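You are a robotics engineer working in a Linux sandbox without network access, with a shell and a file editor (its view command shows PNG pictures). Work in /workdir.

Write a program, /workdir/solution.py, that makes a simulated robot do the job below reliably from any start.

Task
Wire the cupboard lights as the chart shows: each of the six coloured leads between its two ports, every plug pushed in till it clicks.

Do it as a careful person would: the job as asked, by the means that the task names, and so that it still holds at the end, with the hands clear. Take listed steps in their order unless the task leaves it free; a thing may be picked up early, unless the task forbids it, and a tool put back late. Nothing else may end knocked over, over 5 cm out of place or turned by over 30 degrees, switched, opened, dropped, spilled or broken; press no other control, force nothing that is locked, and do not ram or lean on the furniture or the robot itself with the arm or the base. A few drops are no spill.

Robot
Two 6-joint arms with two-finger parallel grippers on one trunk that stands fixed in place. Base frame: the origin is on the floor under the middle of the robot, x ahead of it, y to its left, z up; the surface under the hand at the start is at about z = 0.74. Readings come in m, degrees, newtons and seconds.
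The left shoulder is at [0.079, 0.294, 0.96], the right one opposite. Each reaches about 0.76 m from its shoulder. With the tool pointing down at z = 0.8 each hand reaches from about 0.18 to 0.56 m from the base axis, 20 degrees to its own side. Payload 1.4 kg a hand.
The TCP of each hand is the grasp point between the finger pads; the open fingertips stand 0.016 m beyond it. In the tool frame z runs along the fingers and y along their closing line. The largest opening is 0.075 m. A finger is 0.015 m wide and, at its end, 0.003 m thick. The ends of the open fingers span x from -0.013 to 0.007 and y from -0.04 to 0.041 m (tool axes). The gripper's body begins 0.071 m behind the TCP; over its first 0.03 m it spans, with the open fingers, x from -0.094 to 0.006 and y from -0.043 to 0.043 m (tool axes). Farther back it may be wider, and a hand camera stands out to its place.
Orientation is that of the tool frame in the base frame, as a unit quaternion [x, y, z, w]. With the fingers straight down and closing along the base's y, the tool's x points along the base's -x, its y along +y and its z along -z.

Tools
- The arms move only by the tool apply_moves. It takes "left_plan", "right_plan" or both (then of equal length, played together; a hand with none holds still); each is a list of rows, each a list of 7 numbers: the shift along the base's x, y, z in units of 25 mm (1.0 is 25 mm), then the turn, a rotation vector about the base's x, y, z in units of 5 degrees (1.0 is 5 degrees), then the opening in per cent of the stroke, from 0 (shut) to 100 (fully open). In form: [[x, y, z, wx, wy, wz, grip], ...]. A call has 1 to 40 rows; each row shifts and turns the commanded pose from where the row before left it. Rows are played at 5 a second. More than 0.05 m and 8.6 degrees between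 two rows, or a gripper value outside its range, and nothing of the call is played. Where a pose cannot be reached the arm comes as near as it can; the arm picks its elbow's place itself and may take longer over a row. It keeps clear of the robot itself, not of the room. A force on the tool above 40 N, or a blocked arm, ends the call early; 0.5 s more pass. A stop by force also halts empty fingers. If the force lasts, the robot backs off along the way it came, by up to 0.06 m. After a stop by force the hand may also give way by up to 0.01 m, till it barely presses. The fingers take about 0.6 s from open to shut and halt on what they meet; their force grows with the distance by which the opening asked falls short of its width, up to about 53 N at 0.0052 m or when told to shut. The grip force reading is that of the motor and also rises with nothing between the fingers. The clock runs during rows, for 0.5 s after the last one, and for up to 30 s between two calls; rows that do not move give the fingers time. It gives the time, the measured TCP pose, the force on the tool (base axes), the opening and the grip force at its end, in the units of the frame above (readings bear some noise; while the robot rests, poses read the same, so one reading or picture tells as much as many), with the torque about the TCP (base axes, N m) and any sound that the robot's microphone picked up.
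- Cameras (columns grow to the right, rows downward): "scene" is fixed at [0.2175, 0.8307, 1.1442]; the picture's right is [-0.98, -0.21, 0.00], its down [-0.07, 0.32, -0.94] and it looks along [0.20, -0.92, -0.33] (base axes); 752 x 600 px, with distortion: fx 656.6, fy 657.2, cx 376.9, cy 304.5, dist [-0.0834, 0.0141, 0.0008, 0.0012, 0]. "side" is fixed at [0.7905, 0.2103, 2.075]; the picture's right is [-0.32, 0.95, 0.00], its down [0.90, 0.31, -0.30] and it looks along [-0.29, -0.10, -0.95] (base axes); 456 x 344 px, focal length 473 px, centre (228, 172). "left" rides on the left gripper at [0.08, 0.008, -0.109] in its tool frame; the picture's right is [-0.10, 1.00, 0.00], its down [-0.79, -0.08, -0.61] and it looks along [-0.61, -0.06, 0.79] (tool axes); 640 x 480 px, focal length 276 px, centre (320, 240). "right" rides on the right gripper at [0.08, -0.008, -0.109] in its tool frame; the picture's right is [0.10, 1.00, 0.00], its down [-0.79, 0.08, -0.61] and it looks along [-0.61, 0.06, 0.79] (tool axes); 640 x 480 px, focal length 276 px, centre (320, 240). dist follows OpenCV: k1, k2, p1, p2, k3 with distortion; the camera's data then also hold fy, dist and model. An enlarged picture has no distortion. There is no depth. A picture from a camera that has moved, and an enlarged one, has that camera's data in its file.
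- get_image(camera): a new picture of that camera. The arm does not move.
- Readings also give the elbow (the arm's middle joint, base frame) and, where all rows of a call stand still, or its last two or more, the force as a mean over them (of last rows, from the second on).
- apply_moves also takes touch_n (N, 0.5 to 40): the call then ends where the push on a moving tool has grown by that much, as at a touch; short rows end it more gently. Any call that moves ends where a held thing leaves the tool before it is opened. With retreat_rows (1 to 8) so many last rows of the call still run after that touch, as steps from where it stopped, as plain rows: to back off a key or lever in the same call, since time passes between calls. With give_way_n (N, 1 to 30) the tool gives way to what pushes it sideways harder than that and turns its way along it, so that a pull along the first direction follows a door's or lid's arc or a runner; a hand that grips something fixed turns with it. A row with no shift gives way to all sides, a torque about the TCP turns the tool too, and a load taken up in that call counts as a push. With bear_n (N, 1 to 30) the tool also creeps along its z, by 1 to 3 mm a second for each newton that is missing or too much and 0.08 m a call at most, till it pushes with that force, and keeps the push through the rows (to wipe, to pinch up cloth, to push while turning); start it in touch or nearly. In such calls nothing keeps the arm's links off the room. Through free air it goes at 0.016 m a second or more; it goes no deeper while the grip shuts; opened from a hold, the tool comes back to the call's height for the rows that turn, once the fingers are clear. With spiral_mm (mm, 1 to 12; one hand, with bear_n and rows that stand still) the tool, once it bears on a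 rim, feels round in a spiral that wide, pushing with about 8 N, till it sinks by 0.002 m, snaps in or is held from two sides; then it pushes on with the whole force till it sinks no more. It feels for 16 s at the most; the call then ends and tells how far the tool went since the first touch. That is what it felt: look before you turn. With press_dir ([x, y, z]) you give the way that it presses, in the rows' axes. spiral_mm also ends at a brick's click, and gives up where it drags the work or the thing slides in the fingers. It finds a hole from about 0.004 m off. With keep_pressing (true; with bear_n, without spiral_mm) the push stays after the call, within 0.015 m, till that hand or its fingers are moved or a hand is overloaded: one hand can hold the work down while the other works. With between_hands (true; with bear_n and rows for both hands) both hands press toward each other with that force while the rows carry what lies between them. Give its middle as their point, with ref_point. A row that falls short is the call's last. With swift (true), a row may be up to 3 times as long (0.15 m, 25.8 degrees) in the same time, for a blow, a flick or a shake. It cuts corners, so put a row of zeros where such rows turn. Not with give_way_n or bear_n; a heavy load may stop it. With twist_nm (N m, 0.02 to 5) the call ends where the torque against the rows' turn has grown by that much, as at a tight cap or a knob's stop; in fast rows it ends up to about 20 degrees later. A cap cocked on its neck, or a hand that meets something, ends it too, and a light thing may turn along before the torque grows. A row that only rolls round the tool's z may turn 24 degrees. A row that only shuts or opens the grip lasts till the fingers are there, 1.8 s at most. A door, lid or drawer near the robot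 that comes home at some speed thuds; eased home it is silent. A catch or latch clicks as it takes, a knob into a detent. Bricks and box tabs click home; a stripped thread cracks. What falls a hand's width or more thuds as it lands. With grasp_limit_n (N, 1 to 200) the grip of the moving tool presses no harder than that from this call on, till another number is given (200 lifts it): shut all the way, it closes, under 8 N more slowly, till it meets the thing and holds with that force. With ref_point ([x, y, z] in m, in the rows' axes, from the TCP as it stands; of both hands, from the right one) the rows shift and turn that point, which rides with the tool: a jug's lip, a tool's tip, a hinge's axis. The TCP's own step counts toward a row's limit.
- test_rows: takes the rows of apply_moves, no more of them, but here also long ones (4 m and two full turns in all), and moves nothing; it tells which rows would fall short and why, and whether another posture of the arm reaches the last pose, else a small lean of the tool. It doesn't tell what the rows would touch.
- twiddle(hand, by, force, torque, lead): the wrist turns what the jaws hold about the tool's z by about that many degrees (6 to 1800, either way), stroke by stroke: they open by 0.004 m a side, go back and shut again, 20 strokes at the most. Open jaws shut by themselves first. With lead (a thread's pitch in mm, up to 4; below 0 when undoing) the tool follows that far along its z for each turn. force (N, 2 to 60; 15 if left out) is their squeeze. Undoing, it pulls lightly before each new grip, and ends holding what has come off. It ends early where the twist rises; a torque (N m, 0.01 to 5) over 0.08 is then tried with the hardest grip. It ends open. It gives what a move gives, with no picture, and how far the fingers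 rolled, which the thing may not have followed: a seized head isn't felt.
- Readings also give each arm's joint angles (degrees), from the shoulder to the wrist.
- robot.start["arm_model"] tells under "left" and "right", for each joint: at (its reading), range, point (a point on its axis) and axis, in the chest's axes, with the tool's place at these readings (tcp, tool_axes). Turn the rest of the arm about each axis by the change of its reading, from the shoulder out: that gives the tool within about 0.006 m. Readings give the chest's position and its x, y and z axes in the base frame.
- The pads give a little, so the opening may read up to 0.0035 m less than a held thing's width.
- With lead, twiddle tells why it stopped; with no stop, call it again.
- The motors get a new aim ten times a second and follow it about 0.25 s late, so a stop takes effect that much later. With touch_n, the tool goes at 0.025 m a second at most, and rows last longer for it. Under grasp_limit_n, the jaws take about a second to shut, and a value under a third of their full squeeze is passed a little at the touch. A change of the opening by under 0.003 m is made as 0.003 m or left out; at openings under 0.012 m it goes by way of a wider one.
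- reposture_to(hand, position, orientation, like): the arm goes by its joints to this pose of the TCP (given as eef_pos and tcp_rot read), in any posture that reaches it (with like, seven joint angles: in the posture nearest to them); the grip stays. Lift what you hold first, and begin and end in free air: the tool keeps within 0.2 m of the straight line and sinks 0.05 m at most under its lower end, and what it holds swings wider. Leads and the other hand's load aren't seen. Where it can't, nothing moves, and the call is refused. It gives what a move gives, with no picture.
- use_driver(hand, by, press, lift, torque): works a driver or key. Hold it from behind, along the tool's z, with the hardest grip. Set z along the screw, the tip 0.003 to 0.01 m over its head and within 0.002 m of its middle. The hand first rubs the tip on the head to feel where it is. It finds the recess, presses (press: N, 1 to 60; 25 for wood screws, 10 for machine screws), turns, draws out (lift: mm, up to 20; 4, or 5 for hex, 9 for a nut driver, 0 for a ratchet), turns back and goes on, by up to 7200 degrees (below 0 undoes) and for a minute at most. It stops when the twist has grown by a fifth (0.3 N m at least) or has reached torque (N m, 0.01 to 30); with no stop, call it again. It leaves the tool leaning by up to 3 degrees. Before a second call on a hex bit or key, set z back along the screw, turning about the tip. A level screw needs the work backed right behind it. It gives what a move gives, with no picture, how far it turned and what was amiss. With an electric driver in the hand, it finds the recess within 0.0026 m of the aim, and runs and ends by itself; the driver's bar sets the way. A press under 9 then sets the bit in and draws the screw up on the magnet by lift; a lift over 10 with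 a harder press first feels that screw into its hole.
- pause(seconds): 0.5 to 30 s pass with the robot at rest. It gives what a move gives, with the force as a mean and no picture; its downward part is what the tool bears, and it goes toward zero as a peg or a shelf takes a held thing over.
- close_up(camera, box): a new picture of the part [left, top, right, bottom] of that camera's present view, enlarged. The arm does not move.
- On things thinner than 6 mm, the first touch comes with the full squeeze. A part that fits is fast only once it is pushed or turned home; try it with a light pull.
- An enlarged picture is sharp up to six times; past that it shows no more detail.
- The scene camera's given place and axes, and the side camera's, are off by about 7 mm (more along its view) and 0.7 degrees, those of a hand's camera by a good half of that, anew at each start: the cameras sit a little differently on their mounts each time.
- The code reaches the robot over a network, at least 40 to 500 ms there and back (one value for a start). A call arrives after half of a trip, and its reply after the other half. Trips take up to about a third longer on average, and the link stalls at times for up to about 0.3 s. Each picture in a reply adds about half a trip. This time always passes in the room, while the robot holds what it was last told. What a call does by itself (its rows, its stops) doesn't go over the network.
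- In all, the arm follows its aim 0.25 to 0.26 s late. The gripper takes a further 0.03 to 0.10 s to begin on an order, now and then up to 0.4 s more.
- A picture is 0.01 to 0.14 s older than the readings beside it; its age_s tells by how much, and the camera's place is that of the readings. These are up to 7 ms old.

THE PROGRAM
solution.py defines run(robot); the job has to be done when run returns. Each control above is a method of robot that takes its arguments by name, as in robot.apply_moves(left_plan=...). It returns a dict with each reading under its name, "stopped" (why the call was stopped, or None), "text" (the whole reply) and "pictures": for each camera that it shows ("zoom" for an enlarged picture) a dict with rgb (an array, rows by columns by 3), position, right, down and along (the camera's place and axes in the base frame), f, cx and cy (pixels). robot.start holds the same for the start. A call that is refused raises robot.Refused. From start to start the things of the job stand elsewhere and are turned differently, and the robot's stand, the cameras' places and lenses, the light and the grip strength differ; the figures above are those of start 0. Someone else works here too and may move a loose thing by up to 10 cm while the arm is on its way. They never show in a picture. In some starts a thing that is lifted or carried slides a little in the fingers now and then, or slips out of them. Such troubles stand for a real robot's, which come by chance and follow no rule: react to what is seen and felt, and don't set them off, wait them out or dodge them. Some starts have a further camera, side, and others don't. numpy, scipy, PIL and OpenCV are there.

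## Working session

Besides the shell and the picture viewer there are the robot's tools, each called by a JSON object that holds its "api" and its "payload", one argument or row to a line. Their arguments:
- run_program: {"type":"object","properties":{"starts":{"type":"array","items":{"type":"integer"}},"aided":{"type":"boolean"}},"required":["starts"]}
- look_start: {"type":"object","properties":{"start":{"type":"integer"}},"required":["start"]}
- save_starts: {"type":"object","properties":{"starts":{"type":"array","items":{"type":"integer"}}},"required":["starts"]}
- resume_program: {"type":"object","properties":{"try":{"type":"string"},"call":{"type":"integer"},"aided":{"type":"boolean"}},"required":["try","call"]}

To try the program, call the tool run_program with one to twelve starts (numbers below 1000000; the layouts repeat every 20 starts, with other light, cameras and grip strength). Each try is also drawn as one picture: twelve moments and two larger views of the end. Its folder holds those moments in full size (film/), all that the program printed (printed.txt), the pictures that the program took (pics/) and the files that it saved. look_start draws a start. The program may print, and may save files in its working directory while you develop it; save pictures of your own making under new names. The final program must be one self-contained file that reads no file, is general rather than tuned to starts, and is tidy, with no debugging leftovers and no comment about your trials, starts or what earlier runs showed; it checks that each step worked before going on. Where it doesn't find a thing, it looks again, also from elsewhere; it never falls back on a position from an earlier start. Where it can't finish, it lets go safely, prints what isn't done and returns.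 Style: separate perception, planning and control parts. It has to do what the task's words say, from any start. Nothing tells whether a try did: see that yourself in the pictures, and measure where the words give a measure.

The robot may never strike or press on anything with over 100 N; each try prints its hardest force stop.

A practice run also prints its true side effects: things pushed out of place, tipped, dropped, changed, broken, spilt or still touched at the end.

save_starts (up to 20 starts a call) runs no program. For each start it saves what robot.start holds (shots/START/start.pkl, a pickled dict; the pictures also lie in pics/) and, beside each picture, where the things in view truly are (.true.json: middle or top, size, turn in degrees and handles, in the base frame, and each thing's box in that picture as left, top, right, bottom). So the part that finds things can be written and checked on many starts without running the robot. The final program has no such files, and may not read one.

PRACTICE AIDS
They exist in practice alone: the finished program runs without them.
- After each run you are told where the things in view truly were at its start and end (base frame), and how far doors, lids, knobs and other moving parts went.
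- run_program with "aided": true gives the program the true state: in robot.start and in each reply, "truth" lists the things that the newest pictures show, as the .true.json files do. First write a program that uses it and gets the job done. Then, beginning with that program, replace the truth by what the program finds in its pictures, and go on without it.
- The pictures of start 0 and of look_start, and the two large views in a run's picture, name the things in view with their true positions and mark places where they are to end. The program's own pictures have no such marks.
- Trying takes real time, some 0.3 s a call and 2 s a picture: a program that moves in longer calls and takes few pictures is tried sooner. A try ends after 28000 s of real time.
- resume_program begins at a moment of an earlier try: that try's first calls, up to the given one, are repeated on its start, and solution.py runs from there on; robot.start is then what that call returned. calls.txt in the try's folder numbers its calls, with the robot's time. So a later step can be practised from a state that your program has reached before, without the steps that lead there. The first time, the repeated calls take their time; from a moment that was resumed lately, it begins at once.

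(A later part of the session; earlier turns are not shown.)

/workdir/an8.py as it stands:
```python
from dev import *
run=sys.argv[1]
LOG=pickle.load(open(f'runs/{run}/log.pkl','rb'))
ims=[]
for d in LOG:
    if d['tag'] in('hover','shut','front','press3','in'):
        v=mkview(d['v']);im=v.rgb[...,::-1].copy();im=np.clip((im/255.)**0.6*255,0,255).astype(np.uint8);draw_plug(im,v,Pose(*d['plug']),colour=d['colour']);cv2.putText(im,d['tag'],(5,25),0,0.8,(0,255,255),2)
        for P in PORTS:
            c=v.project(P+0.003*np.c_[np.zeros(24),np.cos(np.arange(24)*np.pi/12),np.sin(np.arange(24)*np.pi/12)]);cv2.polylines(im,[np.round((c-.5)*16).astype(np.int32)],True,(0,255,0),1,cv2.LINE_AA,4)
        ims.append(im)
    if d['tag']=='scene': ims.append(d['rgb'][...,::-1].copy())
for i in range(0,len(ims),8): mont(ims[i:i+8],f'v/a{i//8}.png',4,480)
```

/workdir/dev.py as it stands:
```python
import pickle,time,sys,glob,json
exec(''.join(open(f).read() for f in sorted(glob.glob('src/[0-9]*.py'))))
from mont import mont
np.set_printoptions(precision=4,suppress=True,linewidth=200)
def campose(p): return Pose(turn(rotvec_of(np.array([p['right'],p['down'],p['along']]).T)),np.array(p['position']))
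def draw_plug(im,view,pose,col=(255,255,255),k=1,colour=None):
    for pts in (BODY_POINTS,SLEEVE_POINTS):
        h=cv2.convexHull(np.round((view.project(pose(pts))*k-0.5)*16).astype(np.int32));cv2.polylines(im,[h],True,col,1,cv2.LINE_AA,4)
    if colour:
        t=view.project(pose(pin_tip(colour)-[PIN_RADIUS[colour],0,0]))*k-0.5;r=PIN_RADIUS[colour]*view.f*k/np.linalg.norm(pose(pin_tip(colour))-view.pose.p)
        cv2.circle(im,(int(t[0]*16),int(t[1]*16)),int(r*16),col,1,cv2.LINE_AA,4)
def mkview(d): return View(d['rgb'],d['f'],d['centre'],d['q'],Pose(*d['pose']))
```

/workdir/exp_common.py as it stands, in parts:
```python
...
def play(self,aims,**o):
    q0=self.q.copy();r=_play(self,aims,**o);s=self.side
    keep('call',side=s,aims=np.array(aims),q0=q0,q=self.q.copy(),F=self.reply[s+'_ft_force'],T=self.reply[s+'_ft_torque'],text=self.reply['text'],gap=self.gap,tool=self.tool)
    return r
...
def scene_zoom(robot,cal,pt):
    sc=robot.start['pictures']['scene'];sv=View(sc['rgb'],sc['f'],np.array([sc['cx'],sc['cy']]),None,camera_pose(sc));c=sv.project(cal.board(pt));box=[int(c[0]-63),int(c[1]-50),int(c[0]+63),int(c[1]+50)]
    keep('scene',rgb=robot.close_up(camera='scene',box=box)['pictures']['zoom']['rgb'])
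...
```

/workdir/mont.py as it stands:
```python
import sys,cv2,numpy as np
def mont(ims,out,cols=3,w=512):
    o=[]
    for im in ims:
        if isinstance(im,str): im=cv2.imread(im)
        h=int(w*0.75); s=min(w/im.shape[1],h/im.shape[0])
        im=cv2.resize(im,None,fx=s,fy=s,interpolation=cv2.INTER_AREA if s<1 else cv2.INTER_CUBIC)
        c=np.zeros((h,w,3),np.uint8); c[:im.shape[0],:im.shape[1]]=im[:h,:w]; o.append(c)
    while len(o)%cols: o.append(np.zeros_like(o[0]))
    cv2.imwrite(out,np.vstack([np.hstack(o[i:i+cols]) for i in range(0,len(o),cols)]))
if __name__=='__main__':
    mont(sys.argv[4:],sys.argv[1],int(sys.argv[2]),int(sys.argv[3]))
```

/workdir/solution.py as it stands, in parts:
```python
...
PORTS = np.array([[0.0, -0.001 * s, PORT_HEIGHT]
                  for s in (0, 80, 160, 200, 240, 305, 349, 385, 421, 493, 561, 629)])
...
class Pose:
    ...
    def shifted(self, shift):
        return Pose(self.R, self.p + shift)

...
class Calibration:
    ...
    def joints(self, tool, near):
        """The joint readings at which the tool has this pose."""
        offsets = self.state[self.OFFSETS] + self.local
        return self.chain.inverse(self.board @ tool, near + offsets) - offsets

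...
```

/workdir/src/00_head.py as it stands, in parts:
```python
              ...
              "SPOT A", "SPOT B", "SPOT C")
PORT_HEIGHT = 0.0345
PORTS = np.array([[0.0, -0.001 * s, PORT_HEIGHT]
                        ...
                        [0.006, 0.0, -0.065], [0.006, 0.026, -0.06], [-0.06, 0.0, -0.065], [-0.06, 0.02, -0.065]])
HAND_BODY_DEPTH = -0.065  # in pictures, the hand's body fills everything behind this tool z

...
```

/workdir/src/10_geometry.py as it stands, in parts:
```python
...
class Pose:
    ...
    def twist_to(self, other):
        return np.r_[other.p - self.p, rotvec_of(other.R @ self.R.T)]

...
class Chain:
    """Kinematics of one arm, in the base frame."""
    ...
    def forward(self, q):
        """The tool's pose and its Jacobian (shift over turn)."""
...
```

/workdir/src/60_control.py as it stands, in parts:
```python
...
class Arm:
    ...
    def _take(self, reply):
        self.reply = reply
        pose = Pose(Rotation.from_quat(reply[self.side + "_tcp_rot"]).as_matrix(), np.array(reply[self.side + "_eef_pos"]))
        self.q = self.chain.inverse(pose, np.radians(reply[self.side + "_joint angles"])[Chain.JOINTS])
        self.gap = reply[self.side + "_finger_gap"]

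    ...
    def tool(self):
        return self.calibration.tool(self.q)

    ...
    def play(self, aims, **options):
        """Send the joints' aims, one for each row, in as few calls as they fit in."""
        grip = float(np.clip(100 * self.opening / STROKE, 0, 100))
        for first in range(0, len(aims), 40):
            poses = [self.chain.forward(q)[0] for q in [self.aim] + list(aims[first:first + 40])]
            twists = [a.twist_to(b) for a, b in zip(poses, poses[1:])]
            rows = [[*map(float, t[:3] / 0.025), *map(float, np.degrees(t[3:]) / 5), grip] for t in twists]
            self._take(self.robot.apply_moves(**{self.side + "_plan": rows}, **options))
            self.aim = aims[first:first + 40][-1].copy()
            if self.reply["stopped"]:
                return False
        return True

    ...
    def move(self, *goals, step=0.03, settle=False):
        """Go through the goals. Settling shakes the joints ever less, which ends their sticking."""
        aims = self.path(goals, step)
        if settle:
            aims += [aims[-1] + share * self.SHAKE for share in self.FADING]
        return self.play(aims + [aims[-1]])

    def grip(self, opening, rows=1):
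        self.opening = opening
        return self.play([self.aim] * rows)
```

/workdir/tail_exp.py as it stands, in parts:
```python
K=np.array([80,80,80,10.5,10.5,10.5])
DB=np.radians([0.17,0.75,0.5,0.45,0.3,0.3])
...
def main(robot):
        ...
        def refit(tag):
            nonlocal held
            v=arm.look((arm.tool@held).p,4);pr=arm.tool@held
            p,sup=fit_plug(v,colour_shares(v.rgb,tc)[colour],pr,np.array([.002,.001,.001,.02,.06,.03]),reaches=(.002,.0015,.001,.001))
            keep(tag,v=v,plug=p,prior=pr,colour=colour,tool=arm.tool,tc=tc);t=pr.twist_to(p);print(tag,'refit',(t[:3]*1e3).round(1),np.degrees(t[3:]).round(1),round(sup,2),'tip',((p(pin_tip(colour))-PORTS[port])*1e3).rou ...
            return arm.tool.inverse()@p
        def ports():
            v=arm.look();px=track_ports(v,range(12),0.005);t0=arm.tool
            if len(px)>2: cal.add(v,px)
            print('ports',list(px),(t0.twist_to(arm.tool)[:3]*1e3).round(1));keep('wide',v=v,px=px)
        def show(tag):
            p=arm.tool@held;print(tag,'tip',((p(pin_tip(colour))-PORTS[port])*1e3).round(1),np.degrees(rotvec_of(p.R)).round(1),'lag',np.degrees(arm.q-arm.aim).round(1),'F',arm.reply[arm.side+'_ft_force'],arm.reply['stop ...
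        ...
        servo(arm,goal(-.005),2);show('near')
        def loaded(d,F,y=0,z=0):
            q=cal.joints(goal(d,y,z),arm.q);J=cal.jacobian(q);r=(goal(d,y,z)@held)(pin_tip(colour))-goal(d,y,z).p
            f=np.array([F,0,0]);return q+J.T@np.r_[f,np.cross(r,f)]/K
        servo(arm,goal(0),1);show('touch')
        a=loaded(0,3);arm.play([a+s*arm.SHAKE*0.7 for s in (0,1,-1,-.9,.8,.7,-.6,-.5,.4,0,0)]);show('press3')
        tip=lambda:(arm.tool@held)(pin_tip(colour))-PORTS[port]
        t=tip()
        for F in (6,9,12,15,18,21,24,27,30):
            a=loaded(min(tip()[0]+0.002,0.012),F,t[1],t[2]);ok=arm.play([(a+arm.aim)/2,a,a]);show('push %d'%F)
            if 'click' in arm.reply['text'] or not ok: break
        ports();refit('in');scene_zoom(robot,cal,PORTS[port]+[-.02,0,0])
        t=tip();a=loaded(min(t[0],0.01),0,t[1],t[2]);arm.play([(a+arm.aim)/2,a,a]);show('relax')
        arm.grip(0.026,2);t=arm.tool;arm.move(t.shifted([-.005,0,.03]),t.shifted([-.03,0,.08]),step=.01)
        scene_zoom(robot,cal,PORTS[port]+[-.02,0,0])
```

{"api": "run_program", "payload": {
  "starts": [0,3]
}}

```text
start 0: the program crashed; ended at 51 s after 39 calls; force stops 0; side effects: black lead a is still touched; picture: runs/009_start0/film.png
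truly, at the start (base frame, m): red lead middle [0.323, 0.278, 0.743]; red plug middle [0.424, 0.331, 0.746], turned -77.0 degrees; red plug middle [0.437, 0.273, 0.746], turned -77.0 degrees; black lead middle [0.36, 0.193, 0.744]; black plug middle [0.471, 0.224, 0.746], turned -88.0 degrees; black plug middle [0.473, 0.164, 0.747], turned -93.0 degrees; blue lead middle [0.35, 0.129, 0.744]; blue plug middle [0.46, 0.086, 0.746], turned -121.0 degrees; blue plug middle [0.42, 0.047, 0.746], turned -123.0 degrees; yellow lead middle [0.328, -0.052, 0.743]; yellow plug middle [0.437, -0.021, 0.746], turned -89.0 degrees; yellow plug middle [0.438, -0.081, 0.746], turned -89.0 degrees; green lead middle [0.263, -0.192, 0.744]; green plug middle [0.349, -0.117, 0.746], turned -64.0 degrees; green plug middle [0.375, -0.172, 0.747], turned -66.0 degrees; purple lead middle [0.298, -0.241, 0.743]
truly, at the end (base frame, m): red lead middle [0.323, 0.278, 0.743]; red plug middle [0.424, 0.331, 0.746], turned -77.0 degrees; red plug middle [0.437, 0.273, 0.746], turned -77.0 degrees; black lead middle [0.409, 0.259, 0.754]; black plug middle [0.524, 0.335, 0.776], turned -89.0 degrees; black plug middle [0.504, 0.16, 0.746], turned -112.0 degrees; blue lead middle [0.378, 0.167, 0.745]; blue plug middle [0.456, 0.089, 0.746], turned -148.0 degrees; blue plug middle [0.413, 0.057, 0.746], turned -149.0 degrees; yellow lead middle [0.328, -0.052, 0.743]; yellow plug middle [0.437, -0.021, 0.746], turned -89.0 degrees; yellow plug middle [0.438, -0.081, 0.746], turned -89.0 degrees; green lead middle [0.263, -0.192, 0.744]; green plug middle [0.349, -0.117, 0.746], turned -64.0 degrees; green plug middle [0.375, -0.172, 0.747], turned -66.0 degrees; purple lead middle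 [0.298, -0.241, 0.743]
.0049]
gap 0.012 held [-5.5341  2.6726 15.3996]
shut refit [-0.5  0.5 -0.5] [-0.   1.   0.2] 0.23 tip [ -46.  -113.4  -28.7]
front tip [-14.4  -1.4  -2.7] [-0.1  0.7  0.1] lag [ 0.2  0.2 -0.   0.5  0.1  0.3] F [0.8, 0.2, -1.2]  
ports [0, 1, 2, 3, 4] [ 0.1 -0.7  0.2]
front refit [0.5 0.5 0.1] [ 0.1  0.4 -0.3] 0.22 tip [-13.8  -2.1  -2.2]
near tip [-5.7 -0.4 -0.2] [-0.2  0.2  0. ] lag [ 0.1  0.1 -0.5  0.7 -0.2  0.4] F [1.9, 0.4, -0.4]  
touch tip [-2.6 -1.5 -2.7] [-0.1  0.7 -0.1] lag [-0.  -0.6  0.4  0.2 -0.3  0.2] F [-3.3, 0.1, 0.6]  
press3 tip [-0.7 -1.  -0.6] [ 0.   0.4 -0.1] lag [ 0.1  0.5  0.6  4.3  0.3 -0. ] F [-2.6, 0.5, 0.6]  
push 6 tip [ 0.3 -1.6 -0.3] [-0.2  0.3 -0.2] lag [-0.2  0.7  1.7  8.   0.1 -0.1] F [-7.5, 0.6, -0.6]  
push 9 tip [ 1.3 -2.1  0.5] [-0.   0.1 -0.3] lag [-0.1  0.9  2.7 11.6  0.5 -0.1] F [-11.1, -0.1, -0.1]  
push 12 tip [ 8.9 -1.4  3.8] [ 0.  -1.1 -0. ] lag [-0.2  1.6  3.1 14.5  0.8  0.1] F [-11.7, 1.0, -2.3]  
push 15 tip [ 8.2 -0.6  1.8] [0.1 0.2 0. ] lag [-0.4  1.3  4.8 19.2  1.1 -0.1] F [-0.3, 0.6, -0.7] stopped in row 3 (left hand): the arm was blocked; the commanded pose is now the measured one ['stops so far: 1', 'stopped in row 3 (left hand): the arm was blocked; the commanded pose is now the measured one']
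ports [1, 2, 3] [ 0.1  0.5 -0.5]
in refit [-0.5  0.1 -0.4] [0.  0.9 0. ] 0.09 tip [7.9 0.1 0.9]
Traceback (most recent call last):
  File "solution.py", line 759, in run
    try: main(robot)
         ~~~~^^^^^^^
  File "solution.py", line 818, in main
    t=tip();a=loaded(min(t[0],0.01),0,t[1],t[2]);arm.play([(a+arm.aim)/2,a,a]);show('relax')
                                                 ~~~~~~~~^^^^^^^^^^^^^^^^^^^^^
  File "solution.py", line 738, in play
    q0=self.q.copy();r=_play(self,aims,**o);s=self.side
                       ~~~~~^^^^^^^^^^^^^^^
  File "solution.py", line 702, in play
    self._take(self.robot.apply_moves(**{self.side + "_plan": rows}, **options))
               ~~~~~~~~~~~~~~~~~~~~~~^^^^^^^^^^^^^^^^^^^^^^^^^^^^^^^^^^^^^^^^^^
Refused: row 1 steps farther than a row can; nothing moved

start 3: the program crashed; ended at 52 s after 39 calls; force stops 0; side effects: black lead a is still touched; picture: runs/009_start3/film.png
truly, at the start (base frame, m): red lead middle [0.341, 0.22, 0.743]; red plug middle [0.452, 0.25, 0.746], turned -90.0 degrees; red plug middle [0.451, 0.19, 0.746], turned -90.0 degrees; black lead middle [0.332, 0.135, 0.743]; black plug middle [0.448, 0.148, 0.746], turned -99.0 degrees; black plug middle [0.438, 0.088, 0.746], turned -99.0 degrees; blue lead middle [0.347, -0.025, 0.743]; blue plug middle [0.457, 0.004, 0.746], turned -91.0 degrees; blue plug middle [0.457, -0.056, 0.746], turned -91.0 degrees; yellow lead middle [0.35, -0.137, 0.743]; yellow plug middle [0.455, -0.094, 0.746], turned -83.0 degrees; yellow plug middle [0.462, -0.154, 0.746], turned -83.0 degrees; green lead middle [0.275, -0.257, 0.743]; green plug middle [0.383, -0.223, 0.746], turned -88.0 degrees; green plug middle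 [0.386, -0.283, 0.746], turned -88.0 degrees; purple lead middle [0.318, -0.45, 0.743]
truly, at the end (base frame, m): red lead middle [0.341, 0.22, 0.743]; red plug middle [0.452, 0.25, 0.746], turned -90.0 degrees; red plug middle [0.451, 0.19, 0.746], turned -90.0 degrees; black lead middle [0.386, 0.204, 0.752]; black plug middle [0.523, 0.235, 0.775], turned -90.0 degrees; black plug middle [0.442, 0.089, 0.746], turned -127.0 degrees; blue lead middle [0.347, -0.025, 0.743]; blue plug middle [0.457, 0.004, 0.746], turned -91.0 degrees; blue plug middle [0.457, -0.056, 0.746], turned -91.0 degrees; yellow lead middle [0.35, -0.137, 0.743]; yellow plug middle [0.455, -0.094, 0.746], turned -83.0 degrees; yellow plug middle [0.462, -0.154, 0.746], turned -83.0 degrees; green lead middle [0.275, -0.257, 0.743]; green plug middle [0.383, -0.223, 0.746], turned -88.0 degrees; green plug middle [0.386, -0.283, 0.746], turned -88.0 degrees; purple lead middle [0.318, -0.45, 0.743]
.640625 [ 2.252   0.4044 -0.0007]
gap 0.0121 held [-2.6935  0.6013 14.86  ]
shut refit [0.3 0.5 0. ] [-0.1  0.   0.5] 0.27 tip [-68.8 -91.4 -28.9]
front tip [-13.    0.6  -1.1] [-0.1  0.3  0. ] lag [-0.1  0.1 -0.   0.3 -0.2 -0. ] F [-0.9, 0.4, 0.2]  
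ports [0, 1, 2, 3] [-0.4 -0.8  0.4]
front refit [1.3 0.  0.3] [-0.2  2.7  0.2] 0.29 tip [-11.8  -0.4  -3. ]
near tip [-5.6  0.8  0. ] [0.  0.1 0.1] lag [-0.3 -0.8 -0.5  0.7 -0.3  0.4] F [-0.9, 0.0, 2.1]  
touch tip [-1.3  1.1 -1.9] [0.  0.4 0.1] lag [-0.  -0.6  0.5 -0.3  0.3  0.4] F [-3.1, -0.5, 1.0]  
press3 tip [1.1 0.1 0.8] [0.  0.2 0. ] lag [ 0.1  0.5  0.4  4.3 -0.3  0. ] F [-3.9, 0.5, 0.9]  
push 6 tip [5.5 1.1 2.2] [-0.1 -0.6  0.3] lag [ 0.1  0.8  1.8  6.7 -0.6  0.1] F [-8.3, 1.9, -2.8]  
push 9 tip [9.  1.4 3.2] [ 0.  -0.8  0.4] lag [ 0.3  0.9  3.1 10.  -0.7  0.2] F [-11.2, 1.1, -2.3]  
push 12 tip [11.1  1.4  3.6] [ 0.1 -0.6  0.5] lag [ 0.6  1.1  4.1 14.1 -0.9  0.4] F [-14.3, 0.6, -1.9]  
push 15 tip [8.5 0.8 1. ] [0.2 0.2 0.2] lag [ 0.8  1.5  5.1 18.3 -1.4  0.2] F [0.6, 0.3, -1.7] stopped in row 3 (left hand): the arm was blocked; the commanded pose is now the measured one ['stops so far: 1', 'stopped in row 3 (left hand): the arm was blocked; the commanded pose is now the measured one']
ports [1, 2, 3] [-0.4 -0.9 -0.4]
in refit [0.3 0.4 0.1] [ 0.  -0.3 -0.2] 0.07 tip [ 8.9  0.1 -0.2]
Traceback (most recent call last):
  File "solution.py", line 759, in run
    try: main(robot)
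         ~~~~^^^^^^^
  File "solution.py", line 818, in main
    t=tip();a=loaded(min(t[0],0.01),0,t[1],t[2]);arm.play([(a+arm.aim)/2,a,a]);show('relax')
                                                 ~~~~~~~~^^^^^^^^^^^^^^^^^^^^^
  File "solution.py", line 738, in play
    q0=self.q.copy();r=_play(self,aims,**o);s=self.side
                       ~~~~~^^^^^^^^^^^^^^^
  File "solution.py", line 702, in play
    self._take(self.robot.apply_moves(**{self.side + "_plan": rows}, **options))
               ~~~~~~~~~~~~~~~~~~~~~~^^^^^^^^^^^^^^^^^^^^^^^^^^^^^^^^^^^^^^^^^^
Refused: row 1 steps farther than a row can; nothing moved
```

```bash
cd /workdir && python an8.py 009_start3 && cp v/a0.png v/b0.png && python - <<'EOF'
from dev import *
st=pickle.load(open('shots/0/start.pkl','rb'))
ch=Chain(st,'left')
for run in ('009_start0','009_start3'):
  LOG=pickle.load(open(f'runs/{run}/log.pkl','rb'))
  calls=[d for d in LOG if d['tag']=='call']
  for d in calls[-6:]:
    T,J=ch.forward(d['q']);A=ch.forward(d['aims'][-1])[0];t=T.twist_to(A)
    print(np.degrees(d['q']).round(0),'aim-pose',(t[:3]*1e3).round(0),round(np.linalg.norm(t[:3])*1e3),np.degrees(t[3:]).round(1),d['F'],d['T'],'tau',(J.T@np.r_[d['F'],d['T']]).round(2))
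  print(calls[-1]['text'])
EOF
tail -8 runs/009_start3/calls.txt | cut -c1-300
```

```text
[ -4.  35. 113.  -0.  89.  -3.] aim-pose [ 2.  1. -2.] 3 [ 0.4 -0.  -0. ] [-3.3, 0.1, 0.6] [-0.05, -0.02, -0.04] tau [-0.11  0.34  1.14  0.68 -0.01 -0.02]
[ -4.  34. 113.  -0.  89.  -3.] aim-pose [23.  1. 14.] 27 [ 0.2 -5.4 -0.1] [-2.6, 0.5, 0.6] [-0.01, -0.01, -0.01] tau [-0.29  0.21  0.85  0.51  0.1  -0.03]
[ -4.  35. 113.  -0.  89.  -3.] aim-pose [44.  1. 30.] 53 [  0.6 -10.4  -0.2] [-7.5, 0.6, -0.6] [0.02, -0.1, -0.02] tau [-0.48  1.52  3.04  1.64  0.19 -0.06]
[ -4.  35. 113.  -0.  89.  -3.] aim-pose [63.  2. 47.] 79 [  0.7 -15.3  -0.4] [-11.1, -0.1, -0.1] [-0.01, -0.06, 0.0] tau [-0.3   2.01  4.4   2.45  0.1  -0.  ]
[ -4.  35. 112.  -1.  89.  -2.] aim-pose [75.  1. 64.] 99 [  0.9 -19.1  -0.8] [-11.7, 1.0, -2.3] [0.05, 0.45, -0.01] tau [-0.81  3.53  5.7   3.27  0.37 -0.1 ]
[ -4.  35. 111.   1.  89.  -3.] aim-pose [100.   0.  86.] 132 [  1.  -25.4  -1.1] [-0.3, 0.6, -0.7] [0.05, 0.14, -0.01] tau [-0.27  0.48  0.43  0.26  0.15 -0.07]
time: 50.0
left_eef_pos: [0.5104, 0.3326, 0.7786]
left_tcp_rot: [-0.012, 0.96, 0.009, 0.281]
left_ft_force: [-0.3, 0.6, -0.7]
left_ft_torque: [0.05, 0.14, -0.01]
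left_finger_gap: 0.012
left_grasp_force: 53.0
left_joint angles: [-4.2, 35.4, 0.0, 110.8, 1.1, 89.1, -2.5]
left_elbow: [0.233, 0.313, 1.175]
right_eef_pos: [0.2892, -0.2903, 0.988]
right_tcp_rot: [0.002, 1.0, -0.003, -0.002]
right_ft_force: [-0.5, 0.5, -0.1]
right_ft_torque: [-0.02, 0.03, -0.02]
right_finger_gap: 0.0749
right_grasp_force: 0.0
right_joint angles: [2.2, 0.4, 0.0, 102.4, 77.5, 90.3, 2.4]
right_elbow: [0.082, -0.2989, 1.2241]
left joints allow a turn about the tool's z of: [120.0, -120.0]
chest position: [0.0002, 0.0001, 0.96]
chest axes: [[1.0, -0.0001, -0.0001], [0.0001, 1.0, 0.0], [0.0001, 0.0, 1.0]]
stops so far: 1
stopped in row 3 (left hand): the arm was blocked; the commanded pose is now the measured one
[  9.  31. 120. -11.  93.   8.] aim-pose [ 1. -1. -2.] 3 [ 0.1  0.3 -0.5] [-3.1, -0.5, 1.0] [0.02, -0.03, 0.06] tau [ 0.36  0.07  0.88  0.49 -0.1   0.06]
[  9.  31. 120. -11.  93.   8.] aim-pose [19. -1. 15.] 25 [-0.5 -5.1  0.3] [-3.9, 0.5, 0.9] [-0.03, -0.07, -0.01] tau [ 0.04  0.21  1.22  0.65 -0.03 -0.01]
[  9.  31. 119. -11.  93.   8.] aim-pose [37. -3. 33.] 50 [-0.9 -9.3  0.5] [-8.3, 1.9, -2.8] [-0.07, 0.02, -0.04] tau [-0.28  2.67  4.19  2.15  0.04 -0.07]
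[  9.  32. 119. -11.  93.   8.] aim-pose [56. -3. 51.] 76 [ -1.4 -14.    0.8] [-11.2, 1.1, -2.3] [-0.03, 0.05, -0.02] tau [ 0.24  2.95  5.16  2.7  -0.12 -0.04]
[  9.  32. 118. -10.  93.   8.] aim-pose [74. -3. 72.] 103 [ -1.9 -19.1   1. ] [-14.3, 0.6, -1.9] [-0.01, 0.16, 0.06] tau [ 0.59  3.39  6.31  3.39 -0.21  0.03]
[  9.  32. 118. -10.  93.   8.] aim-pose [93. -2. 96.] 133 [ -2.6 -24.8   1.8] [0.6, 0.3, -1.7] [0.05, 0.15, 0.01] tau [-0.18  0.8   0.44  0.24  0.09 -0.04]
time: 51.2
left_eef_pos: [0.5111, 0.2353, 0.7887]
left_tcp_rot: [-0.004, 0.94, -0.022, 0.341]
left_ft_force: [0.6, 0.3, -1.7]
left_ft_torque: [0.05, 0.15, 0.01]
left_finger_gap: 0.0121
left_grasp_force: 58.9
left_joint angles: [8.6, 32.2, 0.0, 117.7, -9.7, 93.3, 7.9]
left_elbow: [0.2189, 0.276, 1.1829]
right_eef_pos: [0.2906, -0.2899, 0.9911]
right_tcp_rot: [0.002, 1.0, -0.002, -0.001]
right_ft_force: [0.4, 0.0, 0.9]
right_ft_torque: [0.0, -0.03, -0.02]
right_finger_gap: 0.075
right_grasp_force: 0.1
right_joint angles: [2.2, 0.6, 0.0, 101.5, 78.0, 90.2, 2.4]
right_elbow: [0.083, -0.2991, 1.2239]
left joints allow a turn about the tool's z of: [130.0, -110.0]
chest position: [-0.0001, 0.0001, 0.9599]
chest axes: [[1.0, -0.0001, -0.0001], [0.0001, 1.0, 0.0], [0.0001, 0.0, 1.0]]
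stops so far: 1
stopped in row 3 (left hand): the arm was blocked; the commanded pose is now the measured one
31 45.5 s apply_moves
32 46.8 s apply_moves
33 48.0 s apply_moves
34 49.5 s apply_moves
35 51.2 s apply_moves
36 51.4 s get_image
37 51.7 s close_up
38 52.0 s close_up
```

View /workdir/v/b0.png

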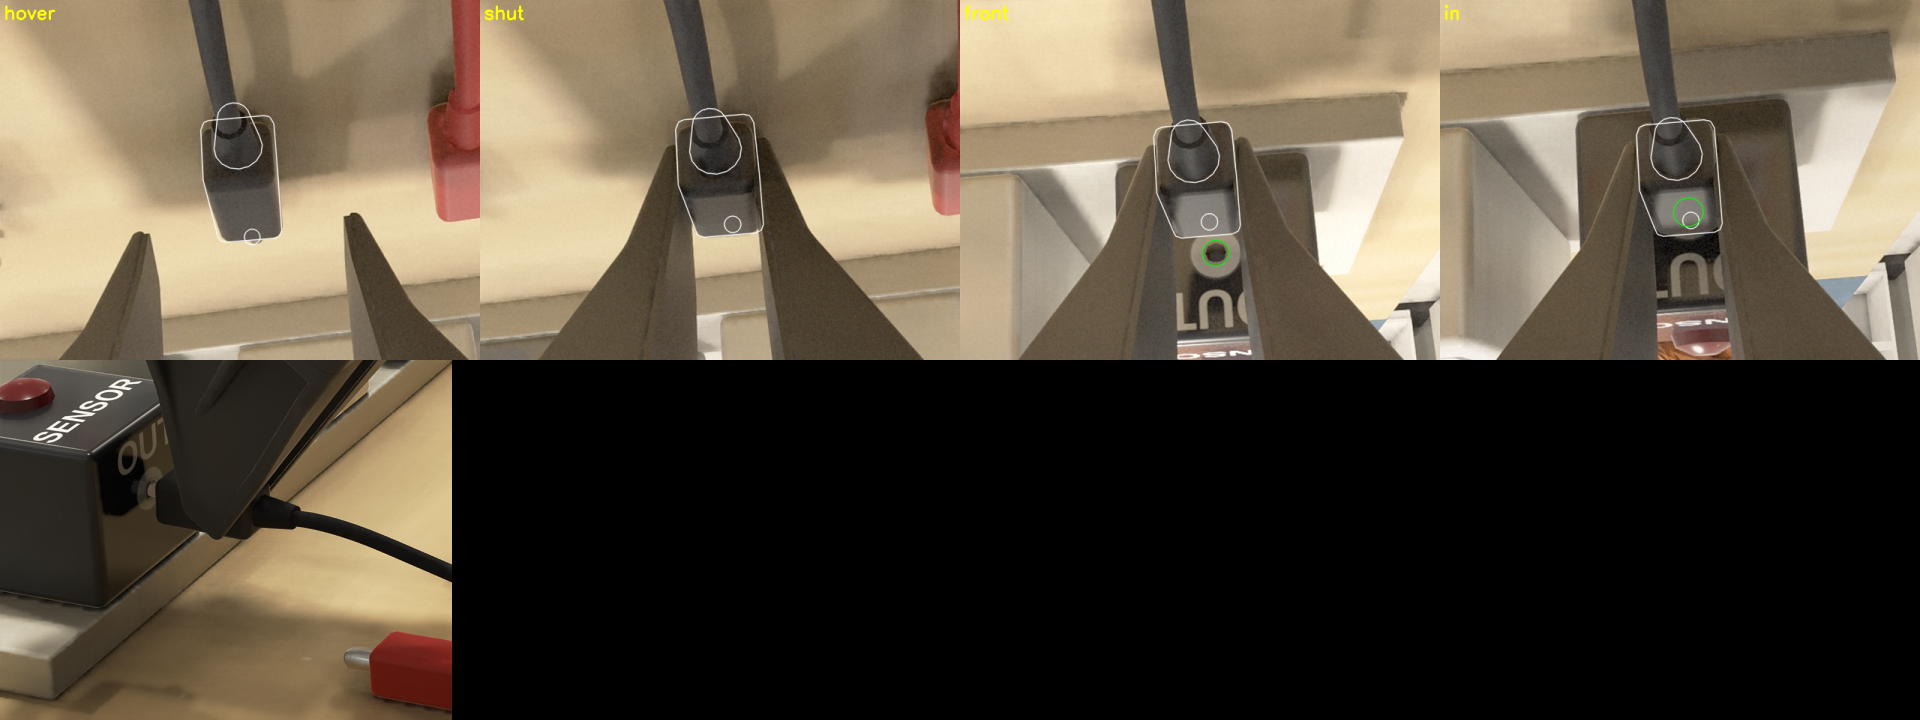

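```bash
cd /workdir && python - <<'EOF'
s=open('/workdir/src/60_control.py').read()
s=s.replace('''            if self.reply["stopped"]:
                return False''','''            if self.reply["stopped"]:
                self.aim = self.q.copy()
                return False''')
open('/workdir/src/60_control.py','w').write(s)
s=open('/workdir/tail_exp.py').read()
s=s.replace("K=np.array([80,80,80,10.5,10.5,10.5])","K=np.array([80,80,80,12.5,12.5,12.5])")
s=s.replace("def loaded(d,F,y=0,z=0):","def loaded(d,F,y=0,z=0,down=0):").replace("f=np.array([F,0,0])","f=np.array([F,0,-down])")
a=s.index("        for F in (6,9");b=s.index("        ports();refit('in')")
s=s[:a]+'''        for F in (7,10,13,16,19,22,25,28):
            a=loaded(min(tip()[0]+0.001,0.014),F,t[1],t[2],max(0,F-13)*1.08);ok=arm.play([(a+arm.aim)/2,a,a,a]);show('push %d'%F)
            if 'click' in arm.reply['text'] or not ok: break
        scene_zoom(robot,cal,PORTS[port]+[-.02,0,0])
        a=loaded(tip()[0]-0.003,0,t[1],t[2]);arm.play([arm.aim+(a-arm.aim)*k for k in (.25,.5,.75,1,1)]);show('relax')
        ports();refit('in')
        arm.grip(0.026,2);t=arm.tool;arm.move(t.shifted([-.005,0,.03]),t.shifted([-.03,0,.08]),step=.01)
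        scene_zoom(robot,cal,PORTS[port]+[-.02,0,0])
        q=cal.joints(arm.tool.shifted([-.01,0,.01]),arm.q);P=arm.chain.forward(q)[0];ja=np.insert(np.degrees(q),2,0)
        arm._take(robot.reposture_to(hand='left',position=list(map(float,P.p)),orientation=list(map(float,Rotation.from_matrix(P.R).as_quat())),like=list(map(float,ja))));arm.aim=q;show('repost');print(arm.reply['time'])
        arm.play([q+k*arm.SHAKE for k in arm.FADING]+[q]);show('settled')
'''
open('/workdir/tail_exp.py','w').write(s)
EOF
cat src/[0-9]*.py exp_common.py tail_exp.py > solution.py && python -c "import solution"
```

```text
(no output)
```

{"api": "run_program", "payload": {
  "starts": [3]
}}

```text
start 3: the program ran to its end; ended at 177 s after 118 calls; force stops 0; side effects: none; picture: runs/010_start3/film.png
truly, at the start (base frame, m): red lead middle [0.341, 0.22, 0.743]; red plug middle [0.452, 0.25, 0.746], turned -90.0 degrees; red plug middle [0.451, 0.19, 0.746], turned -90.0 degrees; black lead middle [0.332, 0.135, 0.743]; black plug middle [0.448, 0.148, 0.746], turned -99.0 degrees; black plug middle [0.438, 0.088, 0.746], turned -99.0 degrees; blue lead middle [0.347, -0.025, 0.743]; blue plug middle [0.457, 0.004, 0.746], turned -91.0 degrees; blue plug middle [0.457, -0.056, 0.746], turned -91.0 degrees; yellow lead middle [0.35, -0.137, 0.743]; yellow plug middle [0.455, -0.094, 0.746], turned -83.0 degrees; yellow plug middle [0.462, -0.154, 0.746], turned -83.0 degrees; green lead middle [0.275, -0.257, 0.743]; green plug middle [0.383, -0.223, 0.746], turned -88.0 degrees; green plug middle [0.386, -0.283, 0.746], turned -88.0 degrees; purple lead middle [0.318, -0.45, 0.743]
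truly, at the end (base frame, m): red lead middle [0.403, 0.116, 0.749]; red plug middle [0.462, 0.251, 0.746], turned -47.0 degrees; red plug middle [0.526, 0.035, 0.776], turned -90.0 degrees; black lead middle [0.422, 0.134, 0.756]; black plug middle [0.527, 0.235, 0.776], turned -90.0 degrees; black plug middle [0.511, 0.007, 0.748], turned -118.0 degrees; blue lead middle [0.392, -0.064, 0.751]; blue plug middle [0.461, 0.005, 0.746], turned -79.0 degrees; blue plug middle [0.525, -0.07, 0.775], turned -90.0 degrees; yellow lead middle [0.35, -0.137, 0.743]; yellow plug middle [0.455, -0.094, 0.746], turned -83.0 degrees; yellow plug middle [0.462, -0.154, 0.746], turned -83.0 degrees; green lead middle [0.275, -0.257, 0.743]; green plug middle [0.383, -0.223, 0.746], turned -88.0 degrees; green plug middle [0.386, -0.283, 0.746], turned -88.0 degrees; purple lead middle [0.318, -0.45, 0.743]
[0.2 0.5 0.9] lag [ 6.5 -3.3  0.4 13.  -8.5  0.1] F [-26.0, 2.1, 12.7]  
relax tip [11.6  1.   0. ] [-0.1  0.8 -0.3] lag [ 0.   0.1  0.7 -0.2 -0.7  0.1] F [-0.1, -0.2, -0.1]  
ports [2, 3, 4, 6, 7, 8, 9] [-1.1 -1.   0.1]
in refit [ 0.5  0.  -0.1] [-0.1 -0.7  0.1] 0.89 tip [11.1 -0.4 -0.7]
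repost tip [-24.2  -0.7  74.2] [ 0.3  1.6 -1.1] lag [-0.3  1.3 -0.5 -0.4 -0.3 -0.5] F [2.7, -2.1, -1.1]  
118.3
settled tip [-27.4  -0.8  79.1] [ 0.2  1.4 -0.9] lag [ 0.   0.4 -0.   0.  -0.1 -0. ] F [4.2, -4.6, 0.5]  
red plug [-0.0899 -0.045   0.0065] -1.1521079861132937 0.84375 [ 2.1474 -0.9707 -0.0219]
gap 0.0121 held [-2.2108 -0.7786 15.2408]
shut refit [1.4 0.1 0.4] [ 0.4  3.1 -0.7] 0.85 tip [-64.4 155.  -29.8]
front tip [-14.4   1.1  -2.9] [ 0.1  0.5 -0. ] lag [-0.   0.1  0.3  0.  -0.2  0. ] F [1.8, -2.6, 0.9]  
ports [1, 2, 3, 4, 6, 7, 8] [ 0.8  1.3 -0.5]
front refit [1.8 0.1 0.2] [ 0.1  2.4 -0.5] 0.95 tip [-12.    1.9  -5. ]
near tip [-5.5 -0.  -1.6] [ 0.1  0.  -0.1] lag [-0.1  0.9  0.6  0.3 -0.2  0.2] F [-2.2, 2.0, -0.8]  
touch tip [-0.3 -0.7  0.8] [ 0.   0.1 -0.1] lag [ 0.2 -0.8  0.4 -0.2  0.3  0.3] F [-3.6, 1.9, 1.9]  
press3 tip [3.8 0.  3. ] [-0.2 -0.8  0.2] lag [ 0.4  0.2  0.6  2.  -0.9 -0.1] F [-4.9, 1.5, -0.6]  
push 7 tip [5.6 2.3 4.2] [-0.1 -0.4  0.3] lag [ 1.1  0.4  2.2  5.4 -2.5  0.1] F [-6.9, 1.4, -1.4]  
push 10 tip [8.7 3.5 2.7] [ 0.1 -0.6  0.8] lag [ 1.7  1.1  2.7  7.8 -3.1  0.2] F [-10.5, 2.8, -2.8]  
push 13 tip [10.3  4.   2.9] [ 0.2 -0.4  0.8] lag [ 2.3  1.3  3.5 10.8 -4.2  0.3] F [-13.0, 1.9, -4.0]  
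push 16 tip [11.2  4.6  2.1] [ 0.2 -0.   0.8] lag [ 2.8  0.4  3.3 12.  -4.8  0.4] F [-16.9, 2.4, 0.9]  
push 19 tip [11.9  5.1  1.5] [0.1 0.1 0.8] lag [ 3.2 -0.5  3.3 12.7 -5.4  0.3] F [-21.7, 3.3, 3.9]  
push 22 tip [16.4  6.   1.3] [-0.2 -0.2  1.1] lag [ 3.5 -1.   2.7 13.2 -5.8  0.3] F [-17.6, 0.0, 6.0]  ['heard: snap']
push 25 tip [16.8  6.2  0.6] [-0.2 -0.2  1.1] lag [ 4.1 -1.9  2.8 13.8 -6.1  0.4] F [-21.1, 1.4, 7.8]  
push 28 tip [17.2  6.6  0.1] [-0.1 -0.1  0.8] lag [ 4.5 -2.7  2.6 14.6 -6.7  0.1] F [-24.1, 0.7, 12.3]  
relax tip [11.4 -0.4  0.7] [-0.1  0.7 -0.1] lag [ 0.   0.1  0.1  0.4 -0.5  0.2] F [0.3, 1.2, -1.3]  
ports [1, 2, 4, 6, 7] [-0.3  0.   0.1]
in refit [ 0.3 -0.1 -0.1] [-0.   0.2 -0.3] 0.89 tip [11.4 -0.6 -0.8]
repost tip [-22.5  -3.6  79.7] [ 0.   1.  -0.8] lag [-0.3  1.1 -0.6 -0.4 -0.4 -0.5] F [4.2, -2.4, -0.7]  
172.6
settled tip [-25.   -2.4  83. ] [ 0.1  1.  -0.3] lag [-0.1  0.4 -0.4  0.3  0.   0.1] F [0.1, 0.2, -0.6]
```

```bash
cd /workdir && head -42 runs/010_start3/printed.txt | cut -c1-170 | grep -v '^ports\|front\|gap\|shut'; python an8.py 010_start3; python - <<'EOF'
import pickle,cv2
from mont import mont
LOG=pickle.load(open('/workdir/runs/010_start3/log.pkl','rb'))
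mont([d['rgb'][...,::-1].copy() for d in LOG if d['tag']=='scene'],'/workdir/v/b0.png',3,560)
EOF
```

```text
ring seat [ 3.0387  3.0966 -3.6628]
finger seat [1.8315 0.0289 2.7083]
[-0.0133  0.7311  0.196   1.8301  2.9878 -0.515 ] [0.5337 0.2463 0.7346 0.0171]
black plug [-0.0968 -0.0866  0.0065] -10.578248217680649 0.671875 [ 1.1882  0.3595 -0.0021]
near tip [-6.3  1.6 -0.9] [0.  0.3 0.2] lag [-0.1  0.1 -0.4  0.8  0.2  0.3] F [1.3, -0.9, 0.4]  
touch tip [-0.7 -0.4 -0.5] [ 0.1  0.1 -0. ] lag [ 0.  -0.7  0.6 -0.4  0.2  0.3] F [-3.6, 0.3, 1.2]  
press3 tip [ 2.7 -0.7  1.4] [-0.  -0.3 -0.1] lag [ 0.2  0.5  0.4  3.2 -0.3 -0. ] F [-0.3, -0.3, -0.5]  
push 7 tip [5.2 0.3 2.1] [ 0.  -0.3  0.1] lag [ 0.2  1.   2.   7.  -0.7 -0.1] F [-6.2, 0.3, -2.7]  
push 10 tip [9.1 0.8 2.8] [-0.  -0.5  0.3] lag [ 0.3  1.4  2.8  9.8 -0.9  0.1] F [-8.6, 0.3, -4.2]  
push 13 tip [10.9  0.7  3.3] [ 0.1 -0.5  0.3] lag [ 0.5  1.5  4.1 12.8 -1.   0.1] F [-12.2, 1.0, -3.3]  
push 16 tip [11.9  1.1  3. ] [ 0.2 -0.2  0.5] lag [ 0.7  0.8  4.  14.3 -1.   0.2] F [-16.3, -0.3, 1.4]  
push 19 tip [12.6  1.2  2.7] [ 0.2 -0.   0.5] lag [ 0.8  0.1  4.1 15.3 -1.1  0.2] F [-16.4, 0.2, 3.8]  
push 22 tip [13.   1.3  2.3] [ 0.1 -0.   0.3] lag [ 0.8 -0.6  4.3 16.  -1.4  0.1] F [-20.2, -0.2, 5.9]  
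push 25 tip [15.   1.4  2.1] [-0.1 -0.   0.4] lag [ 0.9 -1.   4.  17.  -1.6  0.2] F [-21.5, 0.0, 7.5]  
push 28 tip [16.5  1.4  1.9] [-0.1 -0.3  0.4] lag [ 1.  -1.5  4.  17.5 -1.7  0.1] F [-20.1, -0.6, 9.5]  ['heard: snap']
relax tip [13.3  0.8  0.5] [0.  0.5 0.2] lag [-0.2  0.2 -0.4  0.7 -0.1  0. ] F [2.6, -1.1, 1.1]  
in refit [0.3 0.4 0.1] [ 0.  -0.3  0. ] 0.12 tip [13.4  0.2 -0.3]
repost tip [-19.    1.9  88.8] [-0.1  0.  -0.3] lag [-0.3  0.7 -0.3 -0.8 -0.3 -0.3] F [4.6, -0.3, -1.6]  
65.2
settled tip [-26.8   2.3  84.5] [ 0.2  1.2 -0.3] lag [-0.1  0.3  0.5  0.  -0.1 -0.2] F [-2.2, 0.1, -0.8]  
blue plug [-0.085  -0.291   0.0065] -1.3918284343455258 0.8253968253968254 [ 4.0405  1.0052 -0.0163]
near tip [-7.9  1.7 -6.9] [ 0.4  0.7 -0.3] lag [-0.2  1.2  1.  -0.6 -0.6  0.1] F [2.1, -1.6, -1.3]  
touch tip [-2.4  0.9 -1.1] [ 0.2  0.3 -0.1] lag [ 0.2 -0.9  0.9 -0.3 -0.4  0.3] F [-3.1, 3.8, -0.3]  
press3 tip [4.  0.8 5.1] [-0.3 -0.4  0.4] lag [ 0.5  0.1 -0.1  2.6 -1.4  0. ] F [1.9, -4.9, 0.2]  
push 7 tip [5.4 2.4 5.5] [-0.2 -0.4  0.4] lag [ 1.8  0.2  2.1  4.5 -3.1  0.3] F [-9.7, 2.2, -0.4]  
push 10 tip [6.1 3.4 6.8] [ 0.  -0.2  0.5] lag [ 2.6  0.3  2.5  7.3 -4.4  0.3] F [-11.8, 3.7, -1.0]  
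push 13 tip [7.1 4.4 7.2] [ 0.  -0.1  0.5] lag [ 3.2  0.5  3.1  9.7 -5.9  0.2] F [-15.8, 4.6, -2.1]  
push 16 tip [7.7 5.1 6. ] [0.3 0.1 0.4] lag [ 4.  -0.3  2.4 10.8 -6.4  0.1] F [-20.1, 4.0, 1.9]  
push 19 tip [8.1 5.6 5.4] [0.4 0.3 0.5] lag [ 4.8 -1.3  2.  11.7 -6.9  0.2] F [-20.8, 2.1, 4.4]  
push 22 tip [16.9  7.4 -0.6] [-0.6 -0.3  1.1] lag [ 4.8 -1.3  1.4 10.4 -7.6  0.2] F [-18.2, 0.3, 5.3]  ['heard: snap']
push 25 tip [17.6  8.2 -1.2] [-0.1 -0.1  0.9] lag [ 5.8 -2.9  2.  11.2 -7.9  0.2] F [-23.7, 1.2, 8.7]  
```

View /workdir/v/b0.png

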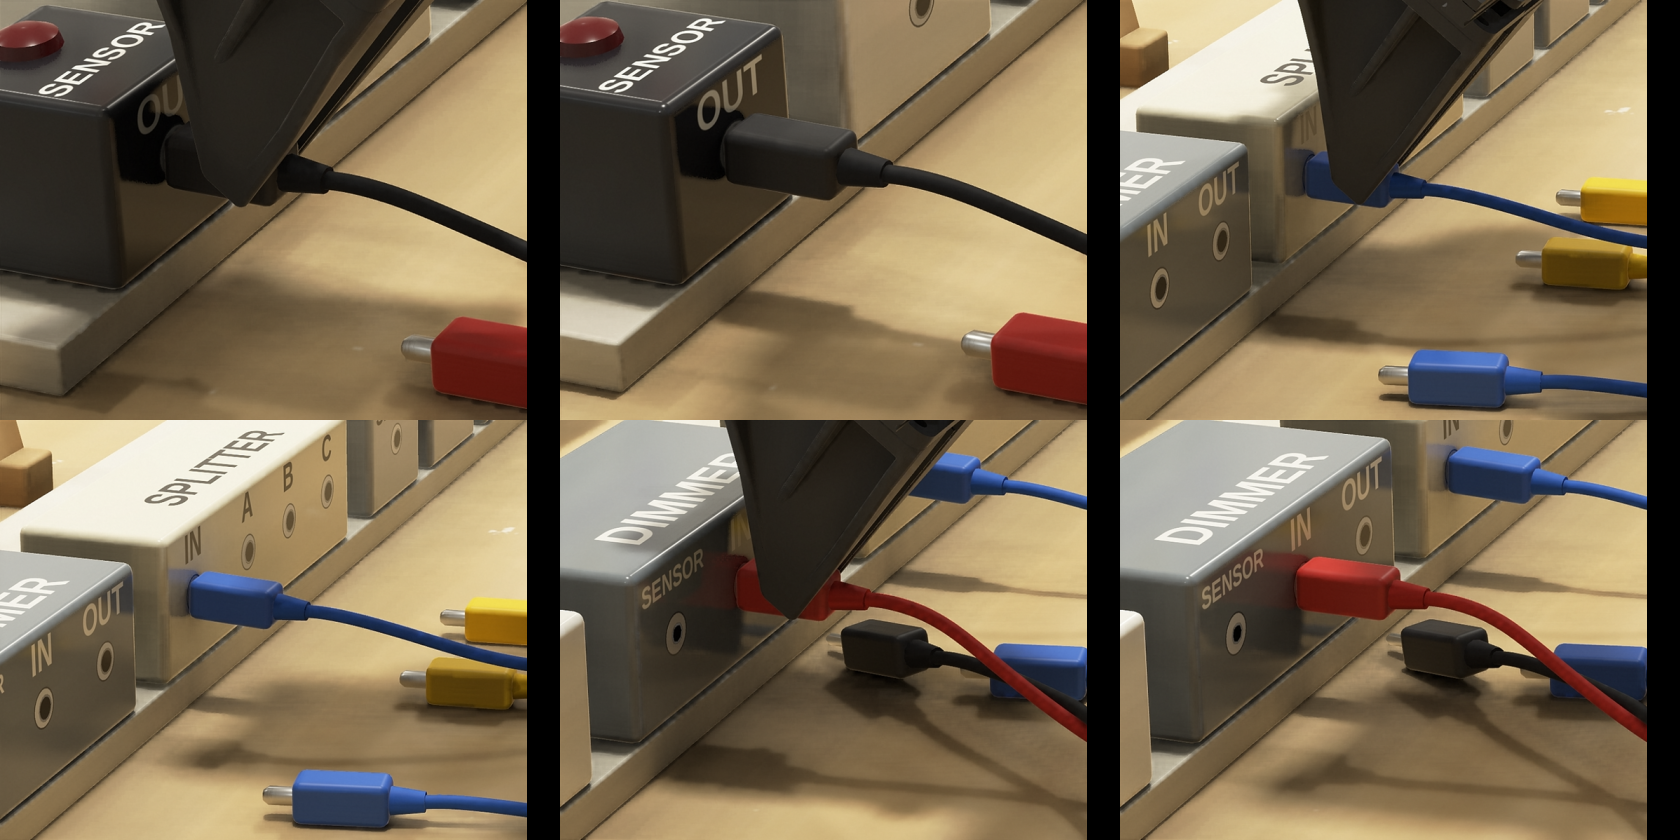

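```bash
cd /workdir && sed -i 's/^PORT_HEIGHT = 0.0345/PORT_HEIGHT = 0.0355/' src/00_head.py && python - <<'EOF'
from dev import *
ims=[]
for n in range(20):
    st=pickle.load(open(f'shots/{n}/start.pkl','rb'));p=st['pictures']['scene'];im=p['rgb'][...,::-1].copy();cv2.putText(im,str(n),(5,40),0,1.3,(0,0,255),3);ims.append(im)
mont(ims,'v/b0.png',5,400)
EOF
```

```text
(no output)
```

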